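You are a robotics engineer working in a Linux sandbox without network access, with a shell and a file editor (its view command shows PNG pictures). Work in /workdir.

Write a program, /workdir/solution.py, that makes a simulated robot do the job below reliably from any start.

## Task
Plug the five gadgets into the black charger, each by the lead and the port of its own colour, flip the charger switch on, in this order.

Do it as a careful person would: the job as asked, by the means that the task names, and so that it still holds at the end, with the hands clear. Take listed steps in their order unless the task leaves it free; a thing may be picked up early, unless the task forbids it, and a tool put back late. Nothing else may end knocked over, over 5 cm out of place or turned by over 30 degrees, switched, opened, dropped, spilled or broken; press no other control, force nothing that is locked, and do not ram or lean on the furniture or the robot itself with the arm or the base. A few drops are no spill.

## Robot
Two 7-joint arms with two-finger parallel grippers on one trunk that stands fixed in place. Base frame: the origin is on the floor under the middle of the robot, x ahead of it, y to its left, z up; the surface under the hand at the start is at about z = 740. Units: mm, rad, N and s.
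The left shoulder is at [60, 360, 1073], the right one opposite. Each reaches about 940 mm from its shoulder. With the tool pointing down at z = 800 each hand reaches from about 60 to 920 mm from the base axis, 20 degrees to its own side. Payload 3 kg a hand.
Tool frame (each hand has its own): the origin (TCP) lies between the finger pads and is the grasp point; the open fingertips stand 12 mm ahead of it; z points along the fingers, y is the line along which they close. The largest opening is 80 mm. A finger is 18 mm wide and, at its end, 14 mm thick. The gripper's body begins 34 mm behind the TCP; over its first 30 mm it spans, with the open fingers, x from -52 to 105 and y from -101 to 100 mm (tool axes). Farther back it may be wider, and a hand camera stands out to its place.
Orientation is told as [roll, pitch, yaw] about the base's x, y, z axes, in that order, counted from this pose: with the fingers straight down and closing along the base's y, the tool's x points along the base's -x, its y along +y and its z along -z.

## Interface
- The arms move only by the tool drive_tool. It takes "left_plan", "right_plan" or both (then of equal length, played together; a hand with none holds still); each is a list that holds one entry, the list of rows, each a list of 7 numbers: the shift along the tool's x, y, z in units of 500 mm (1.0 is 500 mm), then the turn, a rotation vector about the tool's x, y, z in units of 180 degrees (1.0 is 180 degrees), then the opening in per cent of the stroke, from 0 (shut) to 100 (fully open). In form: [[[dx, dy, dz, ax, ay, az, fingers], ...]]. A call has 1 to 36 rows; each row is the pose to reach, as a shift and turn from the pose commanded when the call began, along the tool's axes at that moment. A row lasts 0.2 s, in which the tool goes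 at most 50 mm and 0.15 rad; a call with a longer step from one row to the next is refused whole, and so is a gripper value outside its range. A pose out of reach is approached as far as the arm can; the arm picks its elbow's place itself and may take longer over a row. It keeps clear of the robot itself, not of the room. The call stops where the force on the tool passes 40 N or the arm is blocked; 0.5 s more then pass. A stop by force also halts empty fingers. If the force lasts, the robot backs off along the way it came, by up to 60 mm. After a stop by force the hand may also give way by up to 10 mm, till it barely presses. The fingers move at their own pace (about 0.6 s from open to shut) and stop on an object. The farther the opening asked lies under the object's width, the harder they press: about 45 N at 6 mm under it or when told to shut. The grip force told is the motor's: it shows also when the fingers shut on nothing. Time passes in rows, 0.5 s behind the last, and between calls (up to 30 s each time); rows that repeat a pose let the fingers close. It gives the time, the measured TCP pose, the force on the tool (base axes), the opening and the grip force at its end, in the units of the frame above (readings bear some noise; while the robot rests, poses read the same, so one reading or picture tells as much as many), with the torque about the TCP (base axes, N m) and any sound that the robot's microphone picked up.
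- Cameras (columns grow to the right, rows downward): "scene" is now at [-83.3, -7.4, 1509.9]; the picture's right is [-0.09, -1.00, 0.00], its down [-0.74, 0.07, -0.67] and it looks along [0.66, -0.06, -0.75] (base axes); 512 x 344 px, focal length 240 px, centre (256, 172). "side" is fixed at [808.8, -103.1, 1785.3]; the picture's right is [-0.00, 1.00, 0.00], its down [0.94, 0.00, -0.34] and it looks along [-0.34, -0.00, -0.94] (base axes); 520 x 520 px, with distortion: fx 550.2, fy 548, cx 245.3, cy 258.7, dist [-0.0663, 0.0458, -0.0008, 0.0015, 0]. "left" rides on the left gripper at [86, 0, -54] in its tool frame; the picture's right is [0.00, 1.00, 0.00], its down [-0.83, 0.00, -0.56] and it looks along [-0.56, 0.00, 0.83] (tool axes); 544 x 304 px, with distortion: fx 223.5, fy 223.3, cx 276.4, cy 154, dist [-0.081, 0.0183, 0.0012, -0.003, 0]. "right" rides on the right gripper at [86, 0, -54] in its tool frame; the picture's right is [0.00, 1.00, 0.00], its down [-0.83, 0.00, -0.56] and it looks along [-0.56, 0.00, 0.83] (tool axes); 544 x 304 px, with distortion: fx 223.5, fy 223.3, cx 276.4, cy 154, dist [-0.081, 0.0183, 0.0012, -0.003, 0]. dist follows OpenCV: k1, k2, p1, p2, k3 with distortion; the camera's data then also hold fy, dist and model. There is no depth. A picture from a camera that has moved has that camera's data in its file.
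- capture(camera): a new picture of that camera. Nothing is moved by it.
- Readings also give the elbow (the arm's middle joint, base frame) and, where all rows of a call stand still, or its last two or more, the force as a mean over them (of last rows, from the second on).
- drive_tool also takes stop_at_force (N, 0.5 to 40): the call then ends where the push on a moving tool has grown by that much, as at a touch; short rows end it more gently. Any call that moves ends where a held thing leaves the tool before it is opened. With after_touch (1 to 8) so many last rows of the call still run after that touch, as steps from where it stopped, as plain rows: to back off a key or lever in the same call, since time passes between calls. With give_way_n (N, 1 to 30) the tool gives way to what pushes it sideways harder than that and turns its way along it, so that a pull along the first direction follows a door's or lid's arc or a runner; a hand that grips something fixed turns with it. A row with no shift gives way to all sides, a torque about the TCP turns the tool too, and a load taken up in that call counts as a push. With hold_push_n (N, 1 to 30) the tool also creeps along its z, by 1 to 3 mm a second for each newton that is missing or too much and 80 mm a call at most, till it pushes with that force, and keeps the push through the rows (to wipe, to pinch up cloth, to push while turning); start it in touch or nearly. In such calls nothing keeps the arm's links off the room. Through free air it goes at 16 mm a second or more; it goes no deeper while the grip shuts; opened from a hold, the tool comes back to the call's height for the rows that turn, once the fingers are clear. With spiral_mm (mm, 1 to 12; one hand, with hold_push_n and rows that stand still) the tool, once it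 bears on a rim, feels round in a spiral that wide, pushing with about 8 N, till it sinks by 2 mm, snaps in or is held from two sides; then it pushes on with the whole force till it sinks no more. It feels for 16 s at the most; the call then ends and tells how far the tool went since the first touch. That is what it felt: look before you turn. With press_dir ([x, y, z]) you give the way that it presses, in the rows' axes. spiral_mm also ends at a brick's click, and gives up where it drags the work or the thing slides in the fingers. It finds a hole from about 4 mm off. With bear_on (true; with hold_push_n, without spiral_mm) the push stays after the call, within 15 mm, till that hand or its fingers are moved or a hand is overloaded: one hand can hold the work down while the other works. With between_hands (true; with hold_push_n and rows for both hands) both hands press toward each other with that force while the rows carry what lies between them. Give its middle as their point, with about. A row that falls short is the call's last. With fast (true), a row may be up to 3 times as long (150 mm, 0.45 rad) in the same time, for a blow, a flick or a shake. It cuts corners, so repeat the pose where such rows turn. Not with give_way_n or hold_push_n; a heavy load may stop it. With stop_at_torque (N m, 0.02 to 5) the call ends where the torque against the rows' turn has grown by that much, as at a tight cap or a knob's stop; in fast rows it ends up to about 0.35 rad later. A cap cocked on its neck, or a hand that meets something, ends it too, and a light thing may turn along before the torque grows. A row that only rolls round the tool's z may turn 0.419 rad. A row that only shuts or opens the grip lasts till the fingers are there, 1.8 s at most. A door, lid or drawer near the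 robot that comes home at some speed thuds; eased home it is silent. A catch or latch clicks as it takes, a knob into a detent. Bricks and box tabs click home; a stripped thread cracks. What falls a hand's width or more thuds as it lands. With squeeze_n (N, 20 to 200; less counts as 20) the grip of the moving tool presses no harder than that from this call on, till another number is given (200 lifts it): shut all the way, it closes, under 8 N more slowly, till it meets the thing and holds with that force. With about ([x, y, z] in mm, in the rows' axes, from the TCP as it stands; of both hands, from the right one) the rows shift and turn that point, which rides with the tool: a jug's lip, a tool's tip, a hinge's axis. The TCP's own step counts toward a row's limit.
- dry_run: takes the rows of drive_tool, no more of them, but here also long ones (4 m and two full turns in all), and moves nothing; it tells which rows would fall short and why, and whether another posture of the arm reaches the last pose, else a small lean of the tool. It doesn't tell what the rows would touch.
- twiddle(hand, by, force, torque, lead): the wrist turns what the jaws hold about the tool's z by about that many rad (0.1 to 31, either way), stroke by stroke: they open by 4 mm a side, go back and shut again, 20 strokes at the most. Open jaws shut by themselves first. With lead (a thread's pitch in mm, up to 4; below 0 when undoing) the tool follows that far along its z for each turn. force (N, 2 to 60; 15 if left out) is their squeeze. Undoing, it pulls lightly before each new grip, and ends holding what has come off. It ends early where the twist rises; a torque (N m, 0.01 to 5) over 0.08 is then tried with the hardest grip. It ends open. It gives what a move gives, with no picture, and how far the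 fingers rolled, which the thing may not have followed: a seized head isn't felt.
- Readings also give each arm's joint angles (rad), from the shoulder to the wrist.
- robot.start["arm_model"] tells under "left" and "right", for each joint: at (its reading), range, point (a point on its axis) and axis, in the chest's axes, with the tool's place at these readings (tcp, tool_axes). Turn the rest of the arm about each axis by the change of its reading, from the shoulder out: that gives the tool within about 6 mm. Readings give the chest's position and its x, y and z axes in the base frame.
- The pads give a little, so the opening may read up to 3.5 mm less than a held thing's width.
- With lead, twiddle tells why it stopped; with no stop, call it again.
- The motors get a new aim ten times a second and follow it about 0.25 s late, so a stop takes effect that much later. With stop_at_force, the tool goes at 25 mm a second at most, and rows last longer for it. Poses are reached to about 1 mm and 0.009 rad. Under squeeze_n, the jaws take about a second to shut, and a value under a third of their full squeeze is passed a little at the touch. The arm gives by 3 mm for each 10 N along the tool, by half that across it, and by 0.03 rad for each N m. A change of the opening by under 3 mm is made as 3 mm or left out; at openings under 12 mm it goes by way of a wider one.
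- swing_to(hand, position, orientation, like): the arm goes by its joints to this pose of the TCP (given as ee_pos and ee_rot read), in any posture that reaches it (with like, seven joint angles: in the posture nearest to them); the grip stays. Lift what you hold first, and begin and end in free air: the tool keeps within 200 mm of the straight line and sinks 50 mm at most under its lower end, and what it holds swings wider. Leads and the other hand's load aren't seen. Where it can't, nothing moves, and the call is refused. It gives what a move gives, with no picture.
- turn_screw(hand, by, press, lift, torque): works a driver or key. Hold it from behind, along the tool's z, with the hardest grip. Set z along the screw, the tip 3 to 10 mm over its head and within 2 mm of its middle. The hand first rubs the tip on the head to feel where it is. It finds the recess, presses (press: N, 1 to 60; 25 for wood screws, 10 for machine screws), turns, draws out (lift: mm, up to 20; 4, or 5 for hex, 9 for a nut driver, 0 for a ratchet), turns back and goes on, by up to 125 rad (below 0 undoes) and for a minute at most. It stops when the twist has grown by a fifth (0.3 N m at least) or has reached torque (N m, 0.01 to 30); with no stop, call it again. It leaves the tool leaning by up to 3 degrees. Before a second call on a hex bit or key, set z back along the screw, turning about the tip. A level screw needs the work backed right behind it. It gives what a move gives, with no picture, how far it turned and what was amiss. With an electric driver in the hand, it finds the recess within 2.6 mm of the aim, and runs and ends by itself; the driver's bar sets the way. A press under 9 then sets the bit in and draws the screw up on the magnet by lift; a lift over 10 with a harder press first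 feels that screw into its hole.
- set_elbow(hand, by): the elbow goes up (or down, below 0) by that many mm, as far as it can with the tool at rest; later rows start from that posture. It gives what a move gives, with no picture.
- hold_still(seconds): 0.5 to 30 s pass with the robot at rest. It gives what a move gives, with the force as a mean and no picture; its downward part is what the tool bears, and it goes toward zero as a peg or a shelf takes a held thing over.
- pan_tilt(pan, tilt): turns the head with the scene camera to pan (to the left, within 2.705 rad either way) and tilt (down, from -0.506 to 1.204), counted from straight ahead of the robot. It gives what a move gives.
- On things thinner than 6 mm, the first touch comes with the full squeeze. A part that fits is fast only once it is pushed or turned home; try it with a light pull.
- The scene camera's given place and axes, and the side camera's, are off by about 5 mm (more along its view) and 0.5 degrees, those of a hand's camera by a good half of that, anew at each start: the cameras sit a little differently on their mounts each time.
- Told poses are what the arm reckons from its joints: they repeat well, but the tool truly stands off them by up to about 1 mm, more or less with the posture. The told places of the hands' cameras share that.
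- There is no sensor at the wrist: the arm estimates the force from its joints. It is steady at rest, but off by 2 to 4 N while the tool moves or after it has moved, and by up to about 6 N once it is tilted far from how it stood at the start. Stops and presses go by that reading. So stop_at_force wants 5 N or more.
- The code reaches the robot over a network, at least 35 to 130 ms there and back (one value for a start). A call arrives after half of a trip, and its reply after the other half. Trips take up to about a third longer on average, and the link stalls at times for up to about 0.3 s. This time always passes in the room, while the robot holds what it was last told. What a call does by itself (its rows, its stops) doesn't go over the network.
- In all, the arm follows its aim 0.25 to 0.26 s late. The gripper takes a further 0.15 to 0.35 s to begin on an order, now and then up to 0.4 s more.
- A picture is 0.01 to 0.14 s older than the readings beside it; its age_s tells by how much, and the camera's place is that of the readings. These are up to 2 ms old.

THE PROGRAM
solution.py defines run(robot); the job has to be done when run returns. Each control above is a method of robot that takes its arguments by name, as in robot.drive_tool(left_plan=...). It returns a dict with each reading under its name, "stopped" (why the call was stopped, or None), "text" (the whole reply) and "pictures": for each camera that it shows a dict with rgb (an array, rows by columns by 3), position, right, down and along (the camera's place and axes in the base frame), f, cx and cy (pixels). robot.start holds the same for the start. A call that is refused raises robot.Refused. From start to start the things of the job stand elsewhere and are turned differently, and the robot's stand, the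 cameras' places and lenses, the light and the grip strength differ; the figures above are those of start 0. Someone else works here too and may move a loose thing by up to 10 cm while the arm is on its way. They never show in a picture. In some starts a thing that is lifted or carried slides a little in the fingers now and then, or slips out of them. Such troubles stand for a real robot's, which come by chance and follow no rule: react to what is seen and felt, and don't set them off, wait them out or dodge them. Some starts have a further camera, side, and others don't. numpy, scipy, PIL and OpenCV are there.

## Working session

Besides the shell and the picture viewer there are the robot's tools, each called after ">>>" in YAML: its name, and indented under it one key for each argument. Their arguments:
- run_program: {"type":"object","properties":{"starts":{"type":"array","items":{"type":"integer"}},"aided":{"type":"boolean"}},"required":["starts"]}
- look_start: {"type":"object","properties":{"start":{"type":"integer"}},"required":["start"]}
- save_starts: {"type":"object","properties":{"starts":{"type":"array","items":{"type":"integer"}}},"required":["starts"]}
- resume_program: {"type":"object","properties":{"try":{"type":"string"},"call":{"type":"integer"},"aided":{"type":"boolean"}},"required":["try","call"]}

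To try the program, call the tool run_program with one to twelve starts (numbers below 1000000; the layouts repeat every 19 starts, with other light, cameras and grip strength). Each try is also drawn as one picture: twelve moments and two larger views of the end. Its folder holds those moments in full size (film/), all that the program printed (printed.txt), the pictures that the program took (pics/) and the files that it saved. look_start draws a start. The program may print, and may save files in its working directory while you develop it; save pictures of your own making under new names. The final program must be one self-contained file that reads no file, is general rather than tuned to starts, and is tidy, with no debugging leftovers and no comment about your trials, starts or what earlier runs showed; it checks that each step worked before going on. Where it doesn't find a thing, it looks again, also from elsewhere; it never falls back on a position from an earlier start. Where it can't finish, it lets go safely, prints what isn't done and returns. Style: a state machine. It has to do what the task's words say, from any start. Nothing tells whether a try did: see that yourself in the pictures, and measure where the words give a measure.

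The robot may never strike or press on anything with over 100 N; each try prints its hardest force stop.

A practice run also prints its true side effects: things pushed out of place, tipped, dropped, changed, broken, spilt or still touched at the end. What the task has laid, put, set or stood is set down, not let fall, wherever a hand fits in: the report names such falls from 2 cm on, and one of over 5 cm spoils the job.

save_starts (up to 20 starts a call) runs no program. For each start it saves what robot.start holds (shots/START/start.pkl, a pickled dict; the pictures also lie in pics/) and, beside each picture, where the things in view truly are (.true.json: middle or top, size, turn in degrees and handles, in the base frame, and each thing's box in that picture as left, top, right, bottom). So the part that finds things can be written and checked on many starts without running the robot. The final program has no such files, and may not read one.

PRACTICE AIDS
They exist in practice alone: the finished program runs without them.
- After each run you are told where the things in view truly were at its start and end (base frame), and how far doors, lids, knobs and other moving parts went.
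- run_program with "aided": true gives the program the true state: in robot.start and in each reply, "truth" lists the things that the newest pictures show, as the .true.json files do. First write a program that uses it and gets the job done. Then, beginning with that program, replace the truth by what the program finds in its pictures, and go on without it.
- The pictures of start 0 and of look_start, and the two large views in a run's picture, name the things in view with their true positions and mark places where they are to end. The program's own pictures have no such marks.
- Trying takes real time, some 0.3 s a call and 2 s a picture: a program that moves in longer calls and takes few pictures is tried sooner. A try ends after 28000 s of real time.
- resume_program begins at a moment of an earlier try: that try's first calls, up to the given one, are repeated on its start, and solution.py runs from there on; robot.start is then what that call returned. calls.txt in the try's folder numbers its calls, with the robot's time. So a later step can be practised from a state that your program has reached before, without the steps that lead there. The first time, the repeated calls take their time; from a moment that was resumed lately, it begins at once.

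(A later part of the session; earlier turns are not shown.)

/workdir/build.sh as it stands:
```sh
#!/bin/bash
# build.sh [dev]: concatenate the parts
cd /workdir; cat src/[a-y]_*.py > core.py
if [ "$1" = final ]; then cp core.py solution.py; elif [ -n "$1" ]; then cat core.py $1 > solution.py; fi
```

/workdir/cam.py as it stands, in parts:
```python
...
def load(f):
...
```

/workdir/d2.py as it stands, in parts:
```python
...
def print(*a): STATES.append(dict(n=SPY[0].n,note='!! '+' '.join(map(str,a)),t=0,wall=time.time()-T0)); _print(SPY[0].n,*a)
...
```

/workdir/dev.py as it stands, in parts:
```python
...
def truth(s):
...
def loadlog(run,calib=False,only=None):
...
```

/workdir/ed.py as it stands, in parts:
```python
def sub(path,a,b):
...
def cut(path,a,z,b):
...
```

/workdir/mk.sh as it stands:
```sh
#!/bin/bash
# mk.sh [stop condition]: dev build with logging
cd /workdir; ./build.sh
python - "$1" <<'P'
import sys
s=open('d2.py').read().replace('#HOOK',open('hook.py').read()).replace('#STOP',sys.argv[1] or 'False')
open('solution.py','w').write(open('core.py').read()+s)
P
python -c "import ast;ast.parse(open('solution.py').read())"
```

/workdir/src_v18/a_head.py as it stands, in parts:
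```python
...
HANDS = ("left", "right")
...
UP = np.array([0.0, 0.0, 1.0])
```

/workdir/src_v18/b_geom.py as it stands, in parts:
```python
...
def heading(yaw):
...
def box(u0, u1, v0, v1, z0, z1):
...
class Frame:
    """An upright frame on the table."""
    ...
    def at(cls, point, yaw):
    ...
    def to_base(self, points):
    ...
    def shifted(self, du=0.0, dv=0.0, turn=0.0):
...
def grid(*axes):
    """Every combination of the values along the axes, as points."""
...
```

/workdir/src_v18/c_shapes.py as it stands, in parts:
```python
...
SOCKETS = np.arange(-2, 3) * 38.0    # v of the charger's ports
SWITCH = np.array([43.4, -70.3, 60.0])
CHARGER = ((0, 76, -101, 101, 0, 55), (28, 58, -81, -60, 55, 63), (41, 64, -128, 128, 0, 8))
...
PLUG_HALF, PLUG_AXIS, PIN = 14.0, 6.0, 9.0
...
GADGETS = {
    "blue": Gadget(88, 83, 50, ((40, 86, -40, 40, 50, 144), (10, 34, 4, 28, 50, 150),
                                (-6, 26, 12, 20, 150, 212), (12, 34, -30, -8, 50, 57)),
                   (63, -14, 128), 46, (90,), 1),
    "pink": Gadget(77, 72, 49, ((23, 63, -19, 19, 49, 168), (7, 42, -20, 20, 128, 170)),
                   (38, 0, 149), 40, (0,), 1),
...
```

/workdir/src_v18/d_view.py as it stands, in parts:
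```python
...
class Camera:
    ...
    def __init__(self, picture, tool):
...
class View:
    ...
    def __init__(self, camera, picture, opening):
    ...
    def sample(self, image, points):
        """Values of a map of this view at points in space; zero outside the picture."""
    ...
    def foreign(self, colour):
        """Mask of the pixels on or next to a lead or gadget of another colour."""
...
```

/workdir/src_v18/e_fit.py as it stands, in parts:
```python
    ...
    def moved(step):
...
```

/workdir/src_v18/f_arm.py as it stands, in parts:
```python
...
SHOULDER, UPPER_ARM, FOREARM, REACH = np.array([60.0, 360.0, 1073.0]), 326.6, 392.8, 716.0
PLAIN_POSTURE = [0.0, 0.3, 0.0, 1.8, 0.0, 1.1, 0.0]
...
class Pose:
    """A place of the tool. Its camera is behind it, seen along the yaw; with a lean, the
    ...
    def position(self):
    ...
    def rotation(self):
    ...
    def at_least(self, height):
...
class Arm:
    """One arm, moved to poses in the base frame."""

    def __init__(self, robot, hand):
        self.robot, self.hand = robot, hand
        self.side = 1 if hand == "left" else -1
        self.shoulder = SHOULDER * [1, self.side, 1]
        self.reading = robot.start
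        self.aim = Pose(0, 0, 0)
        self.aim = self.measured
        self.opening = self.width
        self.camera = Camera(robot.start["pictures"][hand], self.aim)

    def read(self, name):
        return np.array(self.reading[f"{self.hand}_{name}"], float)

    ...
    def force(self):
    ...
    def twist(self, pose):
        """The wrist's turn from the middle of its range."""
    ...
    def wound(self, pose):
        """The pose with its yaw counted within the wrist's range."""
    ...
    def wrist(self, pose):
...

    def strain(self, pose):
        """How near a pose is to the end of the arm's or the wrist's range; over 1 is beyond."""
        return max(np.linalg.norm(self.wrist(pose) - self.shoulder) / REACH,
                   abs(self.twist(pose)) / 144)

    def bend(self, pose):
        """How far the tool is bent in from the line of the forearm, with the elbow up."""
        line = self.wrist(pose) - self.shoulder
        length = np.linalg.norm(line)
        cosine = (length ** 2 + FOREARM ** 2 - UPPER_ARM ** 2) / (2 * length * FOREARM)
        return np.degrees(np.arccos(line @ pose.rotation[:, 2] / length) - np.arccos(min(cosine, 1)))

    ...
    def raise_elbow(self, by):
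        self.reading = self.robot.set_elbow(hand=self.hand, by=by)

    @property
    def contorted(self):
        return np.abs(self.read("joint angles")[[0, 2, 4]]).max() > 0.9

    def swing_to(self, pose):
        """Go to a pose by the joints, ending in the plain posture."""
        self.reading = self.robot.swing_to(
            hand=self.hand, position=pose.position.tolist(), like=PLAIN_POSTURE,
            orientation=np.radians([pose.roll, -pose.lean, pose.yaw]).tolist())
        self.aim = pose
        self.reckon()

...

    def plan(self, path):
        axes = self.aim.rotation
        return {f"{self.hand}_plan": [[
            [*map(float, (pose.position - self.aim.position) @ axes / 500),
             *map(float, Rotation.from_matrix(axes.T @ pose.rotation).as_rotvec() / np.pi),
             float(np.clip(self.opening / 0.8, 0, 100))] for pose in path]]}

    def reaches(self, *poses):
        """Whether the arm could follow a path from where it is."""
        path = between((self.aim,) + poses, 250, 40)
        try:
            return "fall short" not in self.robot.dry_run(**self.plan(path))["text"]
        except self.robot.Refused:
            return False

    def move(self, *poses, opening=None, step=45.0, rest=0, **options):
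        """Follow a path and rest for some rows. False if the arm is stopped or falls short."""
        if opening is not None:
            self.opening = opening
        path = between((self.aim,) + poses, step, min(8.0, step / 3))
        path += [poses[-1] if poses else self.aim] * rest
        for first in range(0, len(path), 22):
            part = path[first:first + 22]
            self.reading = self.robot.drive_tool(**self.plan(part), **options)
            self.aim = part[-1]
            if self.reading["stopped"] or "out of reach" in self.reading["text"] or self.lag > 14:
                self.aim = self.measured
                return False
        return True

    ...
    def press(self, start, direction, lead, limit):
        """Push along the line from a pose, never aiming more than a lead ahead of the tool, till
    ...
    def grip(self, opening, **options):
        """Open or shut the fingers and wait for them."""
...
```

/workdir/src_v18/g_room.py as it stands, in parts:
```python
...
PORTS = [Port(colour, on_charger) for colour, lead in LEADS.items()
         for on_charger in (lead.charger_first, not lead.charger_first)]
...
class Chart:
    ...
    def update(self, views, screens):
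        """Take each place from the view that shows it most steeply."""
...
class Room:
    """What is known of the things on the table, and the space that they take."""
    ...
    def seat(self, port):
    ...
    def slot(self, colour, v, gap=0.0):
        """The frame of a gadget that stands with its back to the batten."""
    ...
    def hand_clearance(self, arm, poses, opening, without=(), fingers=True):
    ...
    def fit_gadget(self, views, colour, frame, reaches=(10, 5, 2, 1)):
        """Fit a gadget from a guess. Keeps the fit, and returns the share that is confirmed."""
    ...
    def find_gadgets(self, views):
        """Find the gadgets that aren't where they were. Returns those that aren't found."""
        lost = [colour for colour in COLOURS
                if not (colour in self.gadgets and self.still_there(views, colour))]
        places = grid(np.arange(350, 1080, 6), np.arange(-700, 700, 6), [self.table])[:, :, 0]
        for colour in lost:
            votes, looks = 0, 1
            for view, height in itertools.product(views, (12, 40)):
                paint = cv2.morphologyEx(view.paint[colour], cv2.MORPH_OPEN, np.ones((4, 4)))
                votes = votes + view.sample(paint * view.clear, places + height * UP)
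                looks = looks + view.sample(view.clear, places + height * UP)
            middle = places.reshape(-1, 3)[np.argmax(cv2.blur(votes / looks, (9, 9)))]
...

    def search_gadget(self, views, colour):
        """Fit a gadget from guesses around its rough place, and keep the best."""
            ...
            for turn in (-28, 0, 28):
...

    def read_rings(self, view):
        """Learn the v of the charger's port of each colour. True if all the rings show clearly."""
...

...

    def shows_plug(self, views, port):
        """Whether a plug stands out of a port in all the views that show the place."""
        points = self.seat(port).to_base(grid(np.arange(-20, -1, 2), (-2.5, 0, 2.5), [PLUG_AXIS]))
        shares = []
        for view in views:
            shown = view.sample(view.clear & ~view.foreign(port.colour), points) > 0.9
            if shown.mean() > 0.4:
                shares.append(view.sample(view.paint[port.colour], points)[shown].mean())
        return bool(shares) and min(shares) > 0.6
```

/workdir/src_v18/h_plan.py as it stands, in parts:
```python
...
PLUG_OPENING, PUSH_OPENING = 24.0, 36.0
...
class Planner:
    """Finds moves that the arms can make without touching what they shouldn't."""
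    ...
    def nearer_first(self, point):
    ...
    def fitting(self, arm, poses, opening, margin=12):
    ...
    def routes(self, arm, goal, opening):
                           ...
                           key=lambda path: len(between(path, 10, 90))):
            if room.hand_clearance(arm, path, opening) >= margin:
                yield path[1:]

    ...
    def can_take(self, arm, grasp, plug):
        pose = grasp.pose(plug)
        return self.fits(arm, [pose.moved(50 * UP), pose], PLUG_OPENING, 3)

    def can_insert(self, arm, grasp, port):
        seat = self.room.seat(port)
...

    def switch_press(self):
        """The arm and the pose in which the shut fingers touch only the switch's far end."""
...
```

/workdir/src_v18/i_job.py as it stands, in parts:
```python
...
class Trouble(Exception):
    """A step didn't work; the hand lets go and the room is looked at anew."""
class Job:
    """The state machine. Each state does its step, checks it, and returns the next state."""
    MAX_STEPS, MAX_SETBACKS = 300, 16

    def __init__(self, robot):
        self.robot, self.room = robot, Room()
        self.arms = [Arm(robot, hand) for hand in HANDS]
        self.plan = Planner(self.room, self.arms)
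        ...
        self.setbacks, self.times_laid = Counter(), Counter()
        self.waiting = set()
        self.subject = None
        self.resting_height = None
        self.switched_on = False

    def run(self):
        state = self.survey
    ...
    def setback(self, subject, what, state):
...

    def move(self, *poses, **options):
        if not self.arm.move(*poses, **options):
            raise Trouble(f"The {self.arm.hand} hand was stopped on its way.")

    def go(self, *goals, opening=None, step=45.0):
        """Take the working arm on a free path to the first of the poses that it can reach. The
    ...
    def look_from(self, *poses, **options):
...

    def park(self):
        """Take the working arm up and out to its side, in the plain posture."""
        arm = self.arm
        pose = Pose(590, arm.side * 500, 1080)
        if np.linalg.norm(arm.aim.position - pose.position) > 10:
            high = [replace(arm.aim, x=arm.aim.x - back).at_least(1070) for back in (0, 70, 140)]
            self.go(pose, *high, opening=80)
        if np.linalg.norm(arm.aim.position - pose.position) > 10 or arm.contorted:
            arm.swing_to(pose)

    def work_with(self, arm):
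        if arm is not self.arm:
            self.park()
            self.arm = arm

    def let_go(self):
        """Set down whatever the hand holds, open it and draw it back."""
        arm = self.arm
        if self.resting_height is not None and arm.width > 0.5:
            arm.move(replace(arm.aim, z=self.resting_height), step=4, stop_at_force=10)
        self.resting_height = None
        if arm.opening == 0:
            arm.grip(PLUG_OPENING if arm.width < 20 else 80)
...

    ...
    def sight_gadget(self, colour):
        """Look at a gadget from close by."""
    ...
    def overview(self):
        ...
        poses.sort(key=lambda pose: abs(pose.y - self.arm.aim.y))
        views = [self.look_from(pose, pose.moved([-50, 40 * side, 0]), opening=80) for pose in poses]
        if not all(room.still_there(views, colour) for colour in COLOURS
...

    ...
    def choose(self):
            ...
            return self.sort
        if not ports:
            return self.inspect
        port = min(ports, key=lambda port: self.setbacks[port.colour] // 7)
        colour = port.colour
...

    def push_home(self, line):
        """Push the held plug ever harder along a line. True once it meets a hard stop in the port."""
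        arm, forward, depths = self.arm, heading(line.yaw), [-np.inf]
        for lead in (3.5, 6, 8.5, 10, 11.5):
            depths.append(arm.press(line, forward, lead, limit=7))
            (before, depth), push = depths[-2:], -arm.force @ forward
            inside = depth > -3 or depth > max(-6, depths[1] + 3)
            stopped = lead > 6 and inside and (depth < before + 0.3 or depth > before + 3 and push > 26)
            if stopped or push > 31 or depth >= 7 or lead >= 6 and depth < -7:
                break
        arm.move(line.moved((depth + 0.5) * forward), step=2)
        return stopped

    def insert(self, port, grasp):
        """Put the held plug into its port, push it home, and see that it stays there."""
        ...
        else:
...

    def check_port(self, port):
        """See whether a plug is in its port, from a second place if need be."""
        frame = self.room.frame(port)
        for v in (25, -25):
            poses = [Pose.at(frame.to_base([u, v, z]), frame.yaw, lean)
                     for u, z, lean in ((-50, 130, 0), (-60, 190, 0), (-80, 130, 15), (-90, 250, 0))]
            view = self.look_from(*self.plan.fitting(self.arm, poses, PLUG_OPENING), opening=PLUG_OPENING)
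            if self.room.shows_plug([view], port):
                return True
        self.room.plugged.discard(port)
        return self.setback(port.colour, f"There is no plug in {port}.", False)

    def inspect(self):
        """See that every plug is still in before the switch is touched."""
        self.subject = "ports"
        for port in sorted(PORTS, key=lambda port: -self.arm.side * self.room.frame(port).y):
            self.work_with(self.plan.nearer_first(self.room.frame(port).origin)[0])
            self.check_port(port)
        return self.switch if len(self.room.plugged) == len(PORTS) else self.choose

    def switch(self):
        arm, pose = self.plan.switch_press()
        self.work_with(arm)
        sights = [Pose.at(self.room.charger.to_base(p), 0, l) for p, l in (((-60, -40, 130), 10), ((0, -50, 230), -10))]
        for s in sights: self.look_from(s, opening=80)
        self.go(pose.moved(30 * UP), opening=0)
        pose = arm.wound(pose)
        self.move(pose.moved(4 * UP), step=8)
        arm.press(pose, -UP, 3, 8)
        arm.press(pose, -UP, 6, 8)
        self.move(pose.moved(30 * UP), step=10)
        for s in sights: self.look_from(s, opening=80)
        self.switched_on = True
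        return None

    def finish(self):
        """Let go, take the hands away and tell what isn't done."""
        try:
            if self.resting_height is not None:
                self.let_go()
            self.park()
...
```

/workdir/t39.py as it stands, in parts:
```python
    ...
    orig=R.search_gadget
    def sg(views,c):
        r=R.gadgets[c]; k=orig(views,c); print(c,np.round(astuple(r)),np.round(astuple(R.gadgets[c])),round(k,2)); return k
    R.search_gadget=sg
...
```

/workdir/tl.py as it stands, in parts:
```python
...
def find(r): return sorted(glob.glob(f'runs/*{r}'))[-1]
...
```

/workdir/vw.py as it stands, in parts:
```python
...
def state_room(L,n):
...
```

```bash
cd /workdir && cat ed.py && python - <<'P'
import pickle,glob,collections
C=collections.Counter()
for f in glob.glob('runs/01[5-9]*/log.pkl'):
    L=pickle.load(open(f,'rb'))
    for n,name,kw,o in L['calls']:
        C[name,'heard' in o,bool(o.get('heard'))]+=1
        if 'click' in str(o.get('heard')): print(f,n,end='; ')
print(C)
P
python ins.py 015_start210 | grep -E "1218|1443" | cut -c1-900
```

```text
def sub(path,a,b):
    s=open(path).read(); assert s.count(a)==1,(path,a[:80],s.count(a)); open(path,'w').write(s.replace(a,b))
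def cut(path,a,z,b):
    s=open(path).read(); assert s.count(a)==1,(path,a,s.count(a)); i=s.index(a); j=s.index(z,i+len(a)) if z else len(s); open(path,'w').write(s[:i]+b+s[j:])
A,B,C,D,E,F,G,H,I=['src/'+n+'.py' for n in 'a_head b_geom c_shapes d_view e_fit f_arm g_room h_plan i_job'.split()]
runs/015_start213/log.pkl 1205; runs/019_start9/log.pkl 958; runs/015_start216/log.pkl 903; runs/015_start211/log.pkl 925; runs/019_start7/log.pkl 955; runs/019_start4/log.pkl 1060; Counter({('drive_tool', False, False): 11178, ('dry_run', False, False): 8452, ('capture', False, False): 3485, ('set_elbow', False, False): 285, ('swing_to', False, False): 155, ('drive_tool', True, True): 131})
210 1218 greenC -7.7/18 -6.3/20 -5.4/21 -4.2/20 -4.0/24 -3.5/30 -3.2/33 -3.2/16 -9.6/-0 -9.1/6 -7.6/7 -5.5/6 -4.1/9 -3.1/11 -3.1/14 -3.0/24 -2.8/30 -2.6/33 -2.5/5 -12.8/1 -8.8/6 -7.3/8 -5.5/7 -2.7/6 -2.2/12 -2.3/13 -2.2/19 -0.7/26 -0.4/31 -0.9/5 -12.6/-0 -8.2/3 -5.3/2 -2.4/3 -0.4/4 -0.4/9 -0.4/20 -0.4/28 -0.5/2 side [-4. 11.]
210 1443 greenC -7.3/13 -7.1/16 -6.8/23 -6.5/22 -6.2/22 -6.0/23 -5.9/9 -10.9/-1 -8.6/1 -5.7/2 -5.1/8 -5.1/8 -5.1/16 -5.1/22 -5.1/26 -5.1/32 -5.6/3 -13.5/-0 -8.1/0 -4.2/0 -2.2/6 -2.2/10 -1.8/18 -1.8/18 -0.5/21 -0.5/25 -0.4/27 -0.4/4 side [ 7. 11.]
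```

```bash
cd /workdir && python - <<'P'
from ed import *
# ---- arm
sub(F,'''        self.reading = robot.start
        self.aim = Pose(0, 0, 0)''','''        self.reading, self.sounds = robot.start, sounds
        self.aim = Pose(0, 0, 0)''')
sub(F,'''    def __init__(self, robot, hand):''','''    def __init__(self, robot, hand, sounds):''')
sub(F,'''    """One arm, moved to poses in the base frame."""''','''    """One arm, moved to poses in the base frame. What is heard meanwhile is counted in sounds."""''')
sub(F,'''    def read(self, name):''','''    def note(self, reading):
        self.reading = reading
        self.sounds.update((reading.get("heard") or "").replace(",", " ").split())

    def read(self, name):''')
cut(F,'''    def strain(self, pose):''','''    def bend(''','''    def stretch(self, pose):
        return np.linalg.norm(self.wrist(pose) - self.shoulder) / REACH

    def strain(self, pose):
        """How near a pose is to the end of the arm's or the wrist's range; over 1 is beyond."""
        return max(self.stretch(pose), abs(self.twist(pose)) / 144)

''')
sub(F,'''        self.reading = self.robot.set_elbow(hand=self.hand, by=by)''','''        self.note(self.robot.set_elbow(hand=self.hand, by=by))''')
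cut(F,'''    def contorted(self):''','''    def swing_to''','''    def contortion(self):
        """The largest turn of the joints that roll the arm about its length, in rad."""
        return np.abs(self.read("joint angles")[[0, 2, 4]]).max()

''')
sub(F,'''        self.reading = self.robot.swing_to(
            hand=self.hand, position=pose.position.tolist(), like=PLAIN_POSTURE,
            orientation=np.radians([pose.roll, -pose.lean, pose.yaw]).tolist())''','''        self.note(self.robot.swing_to(
            hand=self.hand, position=pose.position.tolist(), like=PLAIN_POSTURE,
            orientation=np.radians([pose.roll, -pose.lean, pose.yaw]).tolist()))''')
cut(F,'''    def plan(self, path):''','''    def reaches(''','''    def plan(self, path):
        """The rows for a path. Past half a turn, they go on turning the same way."""
        axes, turn, rows = self.aim.rotation, np.zeros(3), []
        for pose in path:
            short = Rotation.from_matrix(axes.T @ pose.rotation).as_rotvec() / np.pi
            long = short * (1 - 2 / max(np.linalg.norm(short), 1e-6))
            turn = short if np.linalg.norm(short - turn) <= np.linalg.norm(long - turn) else long
            rows.append(np.r_[(pose.position - self.aim.position) @ axes / 500, turn,
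                              np.clip(self.opening / 0.8, 0, 100)].tolist())
        return {f"{self.hand}_plan": [rows]}

''')
sub(F,'''            self.reading = self.robot.drive_tool(**self.plan(part), **options)''','''            self.note(self.robot.drive_tool(**self.plan(part), **options))''')
# ---- shapes, room
sub(C,'''SWITCH = np.array([43.4, -70.3, 60.0])''','''SWITCH, LAMP = np.array([43.4, -70.3, 60.0]), np.array([42.0, -40.0, 55.0])''')
cut(G,'''        for colour in lost:
            votes, looks''','''    def search_gadget''','''        peaks = {}
        for colour in lost:
            votes, looks = 0, 1
            for view, height in itertools.product(views, (12, 40)):
                paint = cv2.morphologyEx(view.paint[colour], cv2.MORPH_OPEN, np.ones((4, 4)))
                votes = votes + view.sample(paint * view.clear, places + height * UP)
                looks = looks + view.sample(view.clear, places + height * UP)
            votes, peaks[colour] = cv2.blur(votes / looks, (9, 9)), []
            for _ in range(3):
                middle = places.reshape(-1, 3)[np.argmax(votes)]
                votes[np.linalg.norm(places - middle, axis=2) < 100] = 0
                peaks[colour].append(Frame.at(middle, 0).shifted(-GADGETS[colour].depth / 2))
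            self.gadgets[colour] = peaks[colour][0]
        return [colour for colour in lost if self.search_gadget(views, colour, peaks[colour]) < 0.35]

''')
cut(G,'''    def search_gadget''','''    def read_rings''','''    def search_gadget(self, views, colour, places):
        """Fit a gadget from guesses around its likely places, and keep the best."""
        half, fits = GADGETS[colour].depth / 2, []
        for rough, (du, dv) in itertools.product(places, ((0, 0), (18, 0), (-18, 0), (0, 18), (0, -18))):
            for turn in (-28, 0, 28):
                self.fit_gadget(views, colour, rough.shifted(half + du, dv, turn).shifted(-half),
                                (14, 8, 4))
                fits.append((self.fit_gadget(views, colour, self.gadgets[colour], (3, 1.5)),
                             self.gadgets[colour]))
            confirmed, self.gadgets[colour] = max(fits, key=lambda fit: fit[0])
            if confirmed > 0.55:
                break
        return confirmed

''')
cut(G,'''    def shows_plug''',None,'''    def plug_share(self, view, port):
        """How much of the place of a port's plug has its colour, or None if the place is hidden."""
        points = self.seat(port).to_base(grid(np.arange(-20, -1, 2), (-2.5, 0, 2.5), [PLUG_AXIS]))
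        shown = view.sample(view.clear & ~view.foreign(port.colour), points) > 0.9
        return view.sample(view.paint[port.colour], points)[shown].mean() if shown.mean() > 0.4 else None

    def lamp_lit(self, view):
        """Whether the charger's lamp stands out from the black around it."""
        steps = np.arange(-9, 9.1, 0.5)
        light = view.sample(view.rgb[..., 1] * view.clear,
                            self.charger.to_base(LAMP + grid(steps, steps, [0])[:, :, 0]))
        return np.percentile(light, 98) > 1.6 * np.median(light) + 30
''')
# ---- planner
sub(H,'''            if room.hand_clearance(arm, path, opening) >= margin:
                yield''','''            if (max(map(arm.stretch, path[1:])) < max(0.994, arm.stretch(arm.aim) + 0.001)
                    and room.hand_clearance(arm, path, opening) >= margin):
                yield''')
sub(H,'''        return self.fits(arm, [pose.moved(50 * UP), pose], PLUG_OPENING, 3)

    def can_insert''','''        return arm.stretch(pose) > 0.33 and self.fits(arm, [pose.moved(50 * UP), pose], PLUG_OPENING, 3)

    def can_insert''')
cut(H,'''    def switch_press''',None,'''    def switch_presses(self):
        """Arms and poses in which the shut fingers touch only the switch's far end, the best first."""
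        point, options = self.room.charger.to_base(SWITCH + [10, 0, 2]), []
        for arm, yaw, lean in itertools.product(self.arms, (0, -30, -45, -60, -90, 90),
                                                (-24, -12, 12, 24, 32)):
            pose = Pose(0, 0, 0, yaw, lean)
            tips = box(-9, 9, -14, 14, 12, 12) @ pose.rotation.T
            tips = tips[tips[:, 2] < tips[:, 2].min() + 1]
            pose = pose.moved(point - tips[tips[:, 0] < tips[:, 0].min() + 1].mean(axis=0))
            path = [pose.moved(30 * UP), pose.moved(-5 * UP)]
            room = self.room.hand_clearance(arm, path, 0, fingers=False)
            if arm.strain(pose) < 0.98 and room > 0:
                options.append((0.1 * abs(lean) + 20 * arm.strain(pose) - min(room, 15), arm, pose))
        return [option[1:] for option in sorted(options, key=lambda option: option[0])]
''')
# ---- job
sub(I,'MAX_STEPS, MAX_SETBACKS = 300, 16','MAX_STEPS, MAX_SETBACKS = 400, 30')
sub(I,'''        self.robot, self.room = robot, Room()
        self.arms = [Arm(robot, hand) for hand in HANDS]''','''        self.robot, self.room, self.sounds = robot, Room(), Counter()
        self.arms = [Arm(robot, hand, self.sounds) for hand in HANDS]''')
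sub(I,'''        self.waiting = set()
''','''        self.waiting, self.homes = set(), {}
''')
sub(I,'''    def move(self, *poses, **options):
        if not''','''    def move(self, *poses, **options):
        """Follow a path; gently if what the hand holds could catch on a lead that is plugged in."""
        if self.resting_height is not None and self.room.plugged:
            options.setdefault("stop_at_force", 20)
        if not''')
cut(I,'''    def park(self):''','''    def let_go''','''    def park(self):
        """Take the working arm up and out to its side, in the plain posture. Close to the trunk it
        may only get free by a swing."""
        arm = self.arm
        pose = Pose(590, arm.side * 500, 1080)
        if np.linalg.norm(arm.aim.position - pose.position) > 10:
            high = [replace(arm.aim, x=arm.aim.x - back).at_least(1070) for back in (0, 70, 140)]
            try:
                self.go(pose, *high, opening=80)
            except Trouble:
                if arm.aim.x > 430:
                    raise
                arm.swing_to(Pose(430, arm.side * 300, 1080))
        if np.linalg.norm(arm.aim.position - pose.position) > 10 or arm.contortion > 0.6:
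            arm.swing_to(pose)

    def work_with(self, arm):
        if arm is not self.arm or arm.contortion > 1.15:
            self.park()
            self.arm = arm

''')
sub(I,'''        views = [self.look_from(pose, pose.moved([-50, 40 * side, 0]), opening=80) for pose in poses]''',
'''        views = [self.look_from(*[pose.moved([-k, k * side, 0]) for k in (0, 25, 50, 80)], opening=80)
                 for pose in poses]''')
sub(I,'''        if not ports:
            return self.inspect
''','''        if not ports or self.one_is_loose():
            return self.inspect
''')
cut(I,'''    def push_home''','''    def insert(''','''    def push_home(self, line):
        """Push the held plug ever harder along a line. True once it is heard to snap in."""
        arm, forward, snaps = self.arm, heading(line.yaw), self.sounds["snap"]
        for lead in (3.5, 6, 8.5, 10, 11.5):
            depth = arm.press(line, forward, lead, limit=7)
            on_face = lead >= 6 and depth < -7.5
            if self.sounds["snap"] > snaps or on_face or -arm.force @ forward > 31 or depth >= 7:
                break
        arm.move(line.moved((depth + 0.5) * forward), step=2)
        return self.sounds["snap"] > snaps

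''')
sub(I,'''        self.resting_height = None
        room.plugged.add(port)
''','''        self.resting_height = None
        room.plugged.add(port)
        self.homes[port] = arm, arm.aim
''')
cut(I,'''    def check_port''','''    def finish''','''    def check_port(self, port):
        """See whether a plug is in its port, from further places if need be."""
        frame, shares = self.room.frame(port), []
        for v in (25, -25, 0):
            poses = [Pose.at(frame.to_base([u, v, z]), frame.yaw, lean)
                     for u, z, lean in ((-50, 130, 0), (-60, 190, 0), (-80, 130, 15), (-90, 250, 0))]
            view = self.look_from(*self.plan.fitting(self.arm, poses, PLUG_OPENING), opening=PLUG_OPENING)
            if (share := self.room.plug_share(view, port)) is not None:
                shares.append(share)
                if share > 0.6:
                    return
        if shares:
            self.room.plugged.discard(port)
            self.setback(port.colour, f"There is no plug in {port}.", None)

    def one_is_loose(self):
        """Whether the sounds tell of fewer plugs that are fast than are taken to be in."""
        return self.sounds["snap"] - self.sounds["pop"] < len(self.room.plugged)

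    def inspect(self):
        """See that every plug is still in: before the switch is touched, and when one was heard to
        pop out."""
        room, self.subject = self.room, "ports"
        for port in sorted(room.plugged, key=lambda port: -self.arm.side * room.frame(port).y):
            self.work_with(self.plan.nearer_first(room.frame(port).origin)[0])
            self.check_port(port)
        if self.one_is_loose():
            return self.reseat
        return self.switch if len(room.plugged) == len(PORTS) else self.choose

    def reseat(self):
        """Push the plugs home again, the latest first, till the loose one snaps in."""
        self.subject = "ports"
        for port, (arm, home) in reversed(self.homes.items()):
            if port in self.room.plugged and self.one_is_loose():
                self.work_with(arm)
                self.go(home.moved(-45 * home.rotation[:, 2]), opening=PLUG_OPENING)
                if arm.move(home.moved(-3 * heading(home.yaw)), step=4, stop_at_force=10):
                    arm.grip(0)
                    self.push_home(home)
                self.let_go()
        if self.one_is_loose():
            self.sounds["pop"] -= 1
            return self.setback("ports", "No loose plug is found.", self.choose)
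        return self.choose

    # ---- states: switching on

    def switch(self):
        """Press the switch's far end ever harder till it clicks; after a setback, in another way."""
        presses, self.subject = self.plan.switch_presses(), "switch"
        if not presses:
            raise Trouble("There is no room for the hand at the switch.")
        arm, pose = presses[self.setbacks["switch"] % len(presses)]
        self.work_with(arm)
        self.go(pose.moved(30 * UP), opening=0)
        pose, clicks = arm.wound(pose), self.sounds["click"]
        self.move(pose.moved(4 * UP), step=8)
        for lead in (3, 6, 8.5, 10.5):
            arm.press(pose, -UP, lead, limit=8)
            if self.sounds["click"] > clicks or arm.force[2] > 30:
                break
        self.move(pose.moved(30 * UP), step=10)
        return self.confirm

    def confirm(self):
        """See that the charger's lamp is lit."""
        charger = self.room.charger
        poses = [Pose.at(charger.to_base([u, -40, z]), charger.yaw, lean)
                 for u, z, lean in ((-20, 230, 0), (-60, 130, 10), (-70, 230, 10))]
        self.switched_on = any(self.room.lamp_lit(self.look_from(*poses[first:], opening=80))
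                               for first in (0, 1))
        if not self.switched_on:
            return self.setback("switch", "The charger's lamp isn't lit.", self.switch)
        return self.inspect if self.one_is_loose() else None

''')
P
./build.sh; grep -n "contorted\|shows_plug\|Arm(" src/*.py t*.py | head; cat > t42.py <<'P'
from vw import *
for r in ('019_start4','019_start7','019_start9','019_start6','015_start211','015_start213','015_start216'):
    L=loadlog(find(r),only=lambda i,x:x['note'].startswith('switch'))
    out=[]
    for v in L['V']:
        R=state_room(L,v.n); steps=np.arange(-9,9.1,0.5)
        light=v.sample(v.rgb[...,1]*v.clear,R.charger.to_base(LAMP+grid(steps,steps,[0])[:,:,0])); out.append((bool(R.lamp_lit(v)),int(np.percentile(light,98)),int(np.median(light))))
    print(r,out)
    class Rb: start=dict(L['start'],pictures=L['pics'])
    arms=[Arm(Rb,h,Counter()) for h in HANDS]; P=Planner(R,arms)
    print('  ',[(a.hand[0],p.yaw,p.lean,round(a.strain(p),2)) for a,p in P.switch_presses()][:7])
P
python t42.py; python t39.py
```

```text
src/i_job.py:15:        self.arms = [Arm(robot, hand, self.sounds) for hand in HANDS]
t11.py:8:    arms=[Arm(FR(s%19),h) for h in HANDS]; return R,arms,Planner(R,arms)
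019_start4 [(False, 42, 37), (False, 60, 55), (True, 260, 52), (True, 260, 70)]
   [('r', -60.0, 24.0, np.float64(0.84)), ('l', -60.0, 24.0, np.float64(0.84)), ('r', -60.0, 12.0, np.float64(0.84)), ('l', -90.0, 24.0, np.float64(0.88)), ('r', 90.0, -24.0, np.float64(0.89)), ('l', -60.0, 12.0, np.float64(0.89)), ('l', 90.0, -24.0, 0.94)]
019_start7 [(False, 47, 42), (False, 62, 56), (True, 253, 49), (True, 257, 69)]
   [('r', -45.0, 24.0, np.float64(0.96)), ('r', -45.0, 32.0, np.float64(0.95)), ('r', -30.0, 32.0, np.float64(0.92))]
019_start9 [(False, 42, 37), (False, 58, 53), (True, 251, 53), (True, 242, 64)]
   [('r', -60.0, 12.0, np.float64(0.91)), ('r', -60.0, 24.0, np.float64(0.9)), ('r', -90.0, 12.0, 0.94), ('r', -90.0, 24.0, np.float64(0.95)), ('r', 90.0, -24.0, np.float64(0.95)), ('r', -45.0, 24.0, np.float64(0.87)), ('r', 90.0, -12.0, np.float64(0.93))]
019_start6 [(False, 25, 20), (False, 24, 20), (False, 25, 21)]
   [('l', -45.0, 32.0, np.float64(0.96)), ('l', -60.0, 32.0, np.float64(0.97))]
015_start211 [(False, 42, 35), (False, 63, 56), (True, 243, 46), (True, 235, 59)]
   [('r', -60.0, 12.0, np.float64(0.91)), ('r', -45.0, 24.0, np.float64(0.87)), ('r', -60.0, -12.0, np.float64(0.93)), ('r', -90.0, -12.0, 0.94), ('r', -90.0, 12.0, 0.94), ('r', -60.0, 24.0, np.float64(0.9)), ('r', -90.0, 24.0, np.float64(0.96))]
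015_start213 [(False, 46, 38), (False, 65, 59), (True, 253, 48), (True, 247, 64)]
   [('r', -60.0, 24.0, np.float64(0.84)), ('l', -60.0, 24.0, np.float64(0.84)), ('l', -90.0, 24.0, np.float64(0.88)), ('r', 90.0, -24.0, np.float64(0.89)), ('r', -60.0, 12.0, np.float64(0.84)), ('l', 90.0, -24.0, 0.94), ('r', -90.0, 24.0, 0.94)]
015_start216 [(False, 38, 31), (False, 55, 48), (True, 232, 45), (True, 246, 60)]
   [('r', -45.0, 24.0, np.float64(0.96)), ('r', -45.0, 32.0, np.float64(0.95))]
[(7, 'left'), (10, 'left'), (13, 'left'), (16, 'left'), (21, 'right'), (24, 'right'), (27, 'right'), (30, 'right'), (35, 'left'), (38, 'left'), (41, 'left'), (44, 'left'), (49, 'right'), (52, 'right'), (55, 'right'), (58, 'right')]Traceback (most recent call last):
  File "/workdir/t39.py", line 10, in <module>
    print(R.find_gadgets(vs))
          ~~~~~~~~~~~~~~^^^^
  File "/workdir/core.py", line 1045, in find_gadgets
    return [colour for colour in lost if self.search_gadget(views, colour, peaks[colour]) < 0.35]
                                         ~~~~~~~~~~~~~~~~~~^^^^^^^^^^^^^^^^^^^^^^^^^^^^^^
TypeError: sg() takes 2 positional arguments but 3 were given
```

```bash
cd /workdir && python - <<'P'
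from ed import *
sub(I,'''        frame, shares = self.room.frame(port), []
        for v in (25, -25, 0):
            poses = [Pose.at(frame.to_base([u, v, z]), frame.yaw, lean)''','''        shares = []
        for v in (25, -25, 0):
            if v < 0 and not port.on_charger:
                self.sight_gadget(port.colour)
            frame = self.room.frame(port)
            poses = [Pose.at(frame.to_base([u, v, z]), frame.yaw, lean)''')
sub(H,'''itertools.product(self.arms, (0, -30, -45, -60, -90, 90),
                                                (-24, -12, 12, 24, 32)):''','''itertools.product(self.arms, (0, -15, -30, -45, -60, -75, -90, 90),
                                                (-24, -12, 12, 18, 24, 32, 40)):''')
P
./build.sh; sed -i 's/def sg(views,c):/def sg(views,c,p):/; s/orig(views,c)/orig(views,c,p)/' t39.py; python t39.py | tail -12; sed -i 's/Arm(FR(s%19),h)/Arm(FR(s%19),h,Counter())/' t11.py; cat > t43.py <<'P'
from vw import *
L=loadlog(find('019_start9'),only=lambda i,x:False)
class Rb: start=dict(L['start'],pictures=L['pics'])
arms=[Arm(Rb,h,Counter()) for h in HANDS]
seen=set()
for s in range(19):
    t=[t for t in truth(s) if t['name']=='charger switch'][0]['centre']; k=(round(t[0]),round(t[1]))
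    if k in seen: continue
    seen.add(k)
    R=Room(); R.charger=Frame(t[0]-43.4,t[1]+70.3,740,0); R.sockets=dict(pink=76,yellow=38,blue=0,red=-38,green=-76)
    R.gadgets={c:R.slot(c,v) for c,v in dict(pink=167,blue=250,yellow=-172,green=-253,red=-332).items()}; R.plugged=set(PORTS)
    P=Planner(R,arms); o=P.switch_presses(); print(s,k,len(o),[(a.hand[0],int(p.yaw),int(p.lean),round(float(a.strain(p)),2),round(R.hand_clearance(a,[p.moved(30*UP),p.moved(-5*UP)],0,fingers=False))) for a,p in o][:4])
    a=o[0][0]; print('    ',[(round(float(a.strain(p)),2),round(R.hand_clearance(a,[p],80))) for p in [Pose.at(R.charger.to_base([u,-40,z]),0,lean) for u,z,lean in ((-20,230,0),(-60,130,10),(-70,230,10))]])
P
python t43.py
```

```text
red [ 767. -370.  740.    0.] [ 771. -356.  740.    0.] 0.86
pink [702. 236. 740.   0.] [719. 226. 740.   4.] 0.69
yellow [ 801. -118.  740.    0.] [ 779. -124.  740.   -0.] 0.86
green [ 726. -232.  740.    0.] [ 735. -245.  740.   -6.] 0.88
blue [954. 554. 740.   0.] [744. 343. 740.  -0.] 0.82
[]
red [ 761. -370.  740.    0.] [ 772. -357.  740.   -0.] 0.85
pink [708. 236. 740.   0.] [718. 226. 740.   3.] 0.72
yellow [ 801. -118.  740.    0.] [ 779. -124.  740.   -0.] 0.86
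green [ 720. -238.  740.    0.] [ 735. -246.  740.   -6.] 0.93
blue [738. 332. 740.   0.] [745. 343. 740.  -1.] 0.84
[]
0 (707, -120) 38 [('r', -60, 18, 0.87, 19), ('r', -75, 18, 0.89, 20), ('r', -60, 24, 0.87, 21), ('r', -60, 12, 0.87, 14)]
     [(0.79, 30), (0.68, 30), (0.68, 30)]
1 (707, -20) 40 [('l', -60, 18, 0.89, 19), ('l', -60, 24, 0.87, 21), ('l', -75, 18, 0.9, 20), ('l', -75, 24, 0.89, 21)]
     [(0.84, 30), (0.74, 30), (0.74, 30)]
2 (757, -170) 24 [('r', -60, 18, 0.91, 19), ('r', -75, 18, 0.93, 20), ('r', -60, 24, 0.9, 21), ('r', -90, 18, 0.95, 19)]
     [(0.83, 30), (0.72, 30), (0.71, 30)]
3 (707, -70) 43 [('r', -60, 18, 0.9, 19), ('r', -75, 18, 0.92, 20), ('l', -60, 18, 0.92, 19), ('r', -60, 24, 0.9, 21)]
     [(0.82, 30), (0.72, 30), (0.72, 30)]
4 (657, -70) 46 [('r', -60, 18, 0.84, 19), ('r', -75, 18, 0.86, 20), ('l', -60, 18, 0.86, 19), ('r', -60, 24, 0.84, 21)]
     [(0.76, 30), (0.66, 30), (0.66, 30)]
6 (807, -20) 6 [('l', -45, 24, 0.98, 9), ('l', -30, 40, 0.93, 6), ('l', -45, 32, 0.96, 6), ('l', -60, 32, 0.97, 6)]
     [(0.96, 30), (0.86, 30), (0.85, 30)]
7 (807, -120) 5 [('r', -45, 24, 0.96, 9), ('r', -30, 40, 0.91, 6), ('r', -45, 32, 0.95, 6), ('r', -45, 18, 0.97, 5)]
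     [(0.92, 30), (0.81, 30), (0.8, 30)]
10 (807, 30) 8 [('l', -60, 24, 0.97, 21), ('l', -45, 24, 0.95, 9), ('l', -30, 40, 0.9, 6), ('l', -45, 32, 0.93, 6)]
     [(0.93, 30), (0.83, 30), (0.82, 30)]
11 (757, -120) 24 [('r', -60, 18, 0.93, 19), ('r', -75, 18, 0.95, 20), ('r', -60, 24, 0.93, 21), ('r', -90, 18, 0.97, 19)]
     [(0.85, 30), (0.74, 30), (0.74, 30)]
12 (707, 30) 35 [('l', -60, 18, 0.86, 19), ('l', -60, 24, 0.84, 21), ('l', -75, 18, 0.88, 20), ('l', -75, 24, 0.86, 21)]
     [(0.81, 30), (0.7, 30), (0.7, 30)]
14 (757, -70) 22 [('r', -60, 18, 0.96, 19), ('r', -60, 24, 0.96, 21), ('l', -60, 24, 0.96, 21), ('r', -60, 12, 0.96, 14)]
     [(0.88, 30), (0.78, 30), (0.77, 30)]
```

```bash
cd /workdir && ./mk.sh "" && python -c "
import solution"
```

```text
(no output)
```

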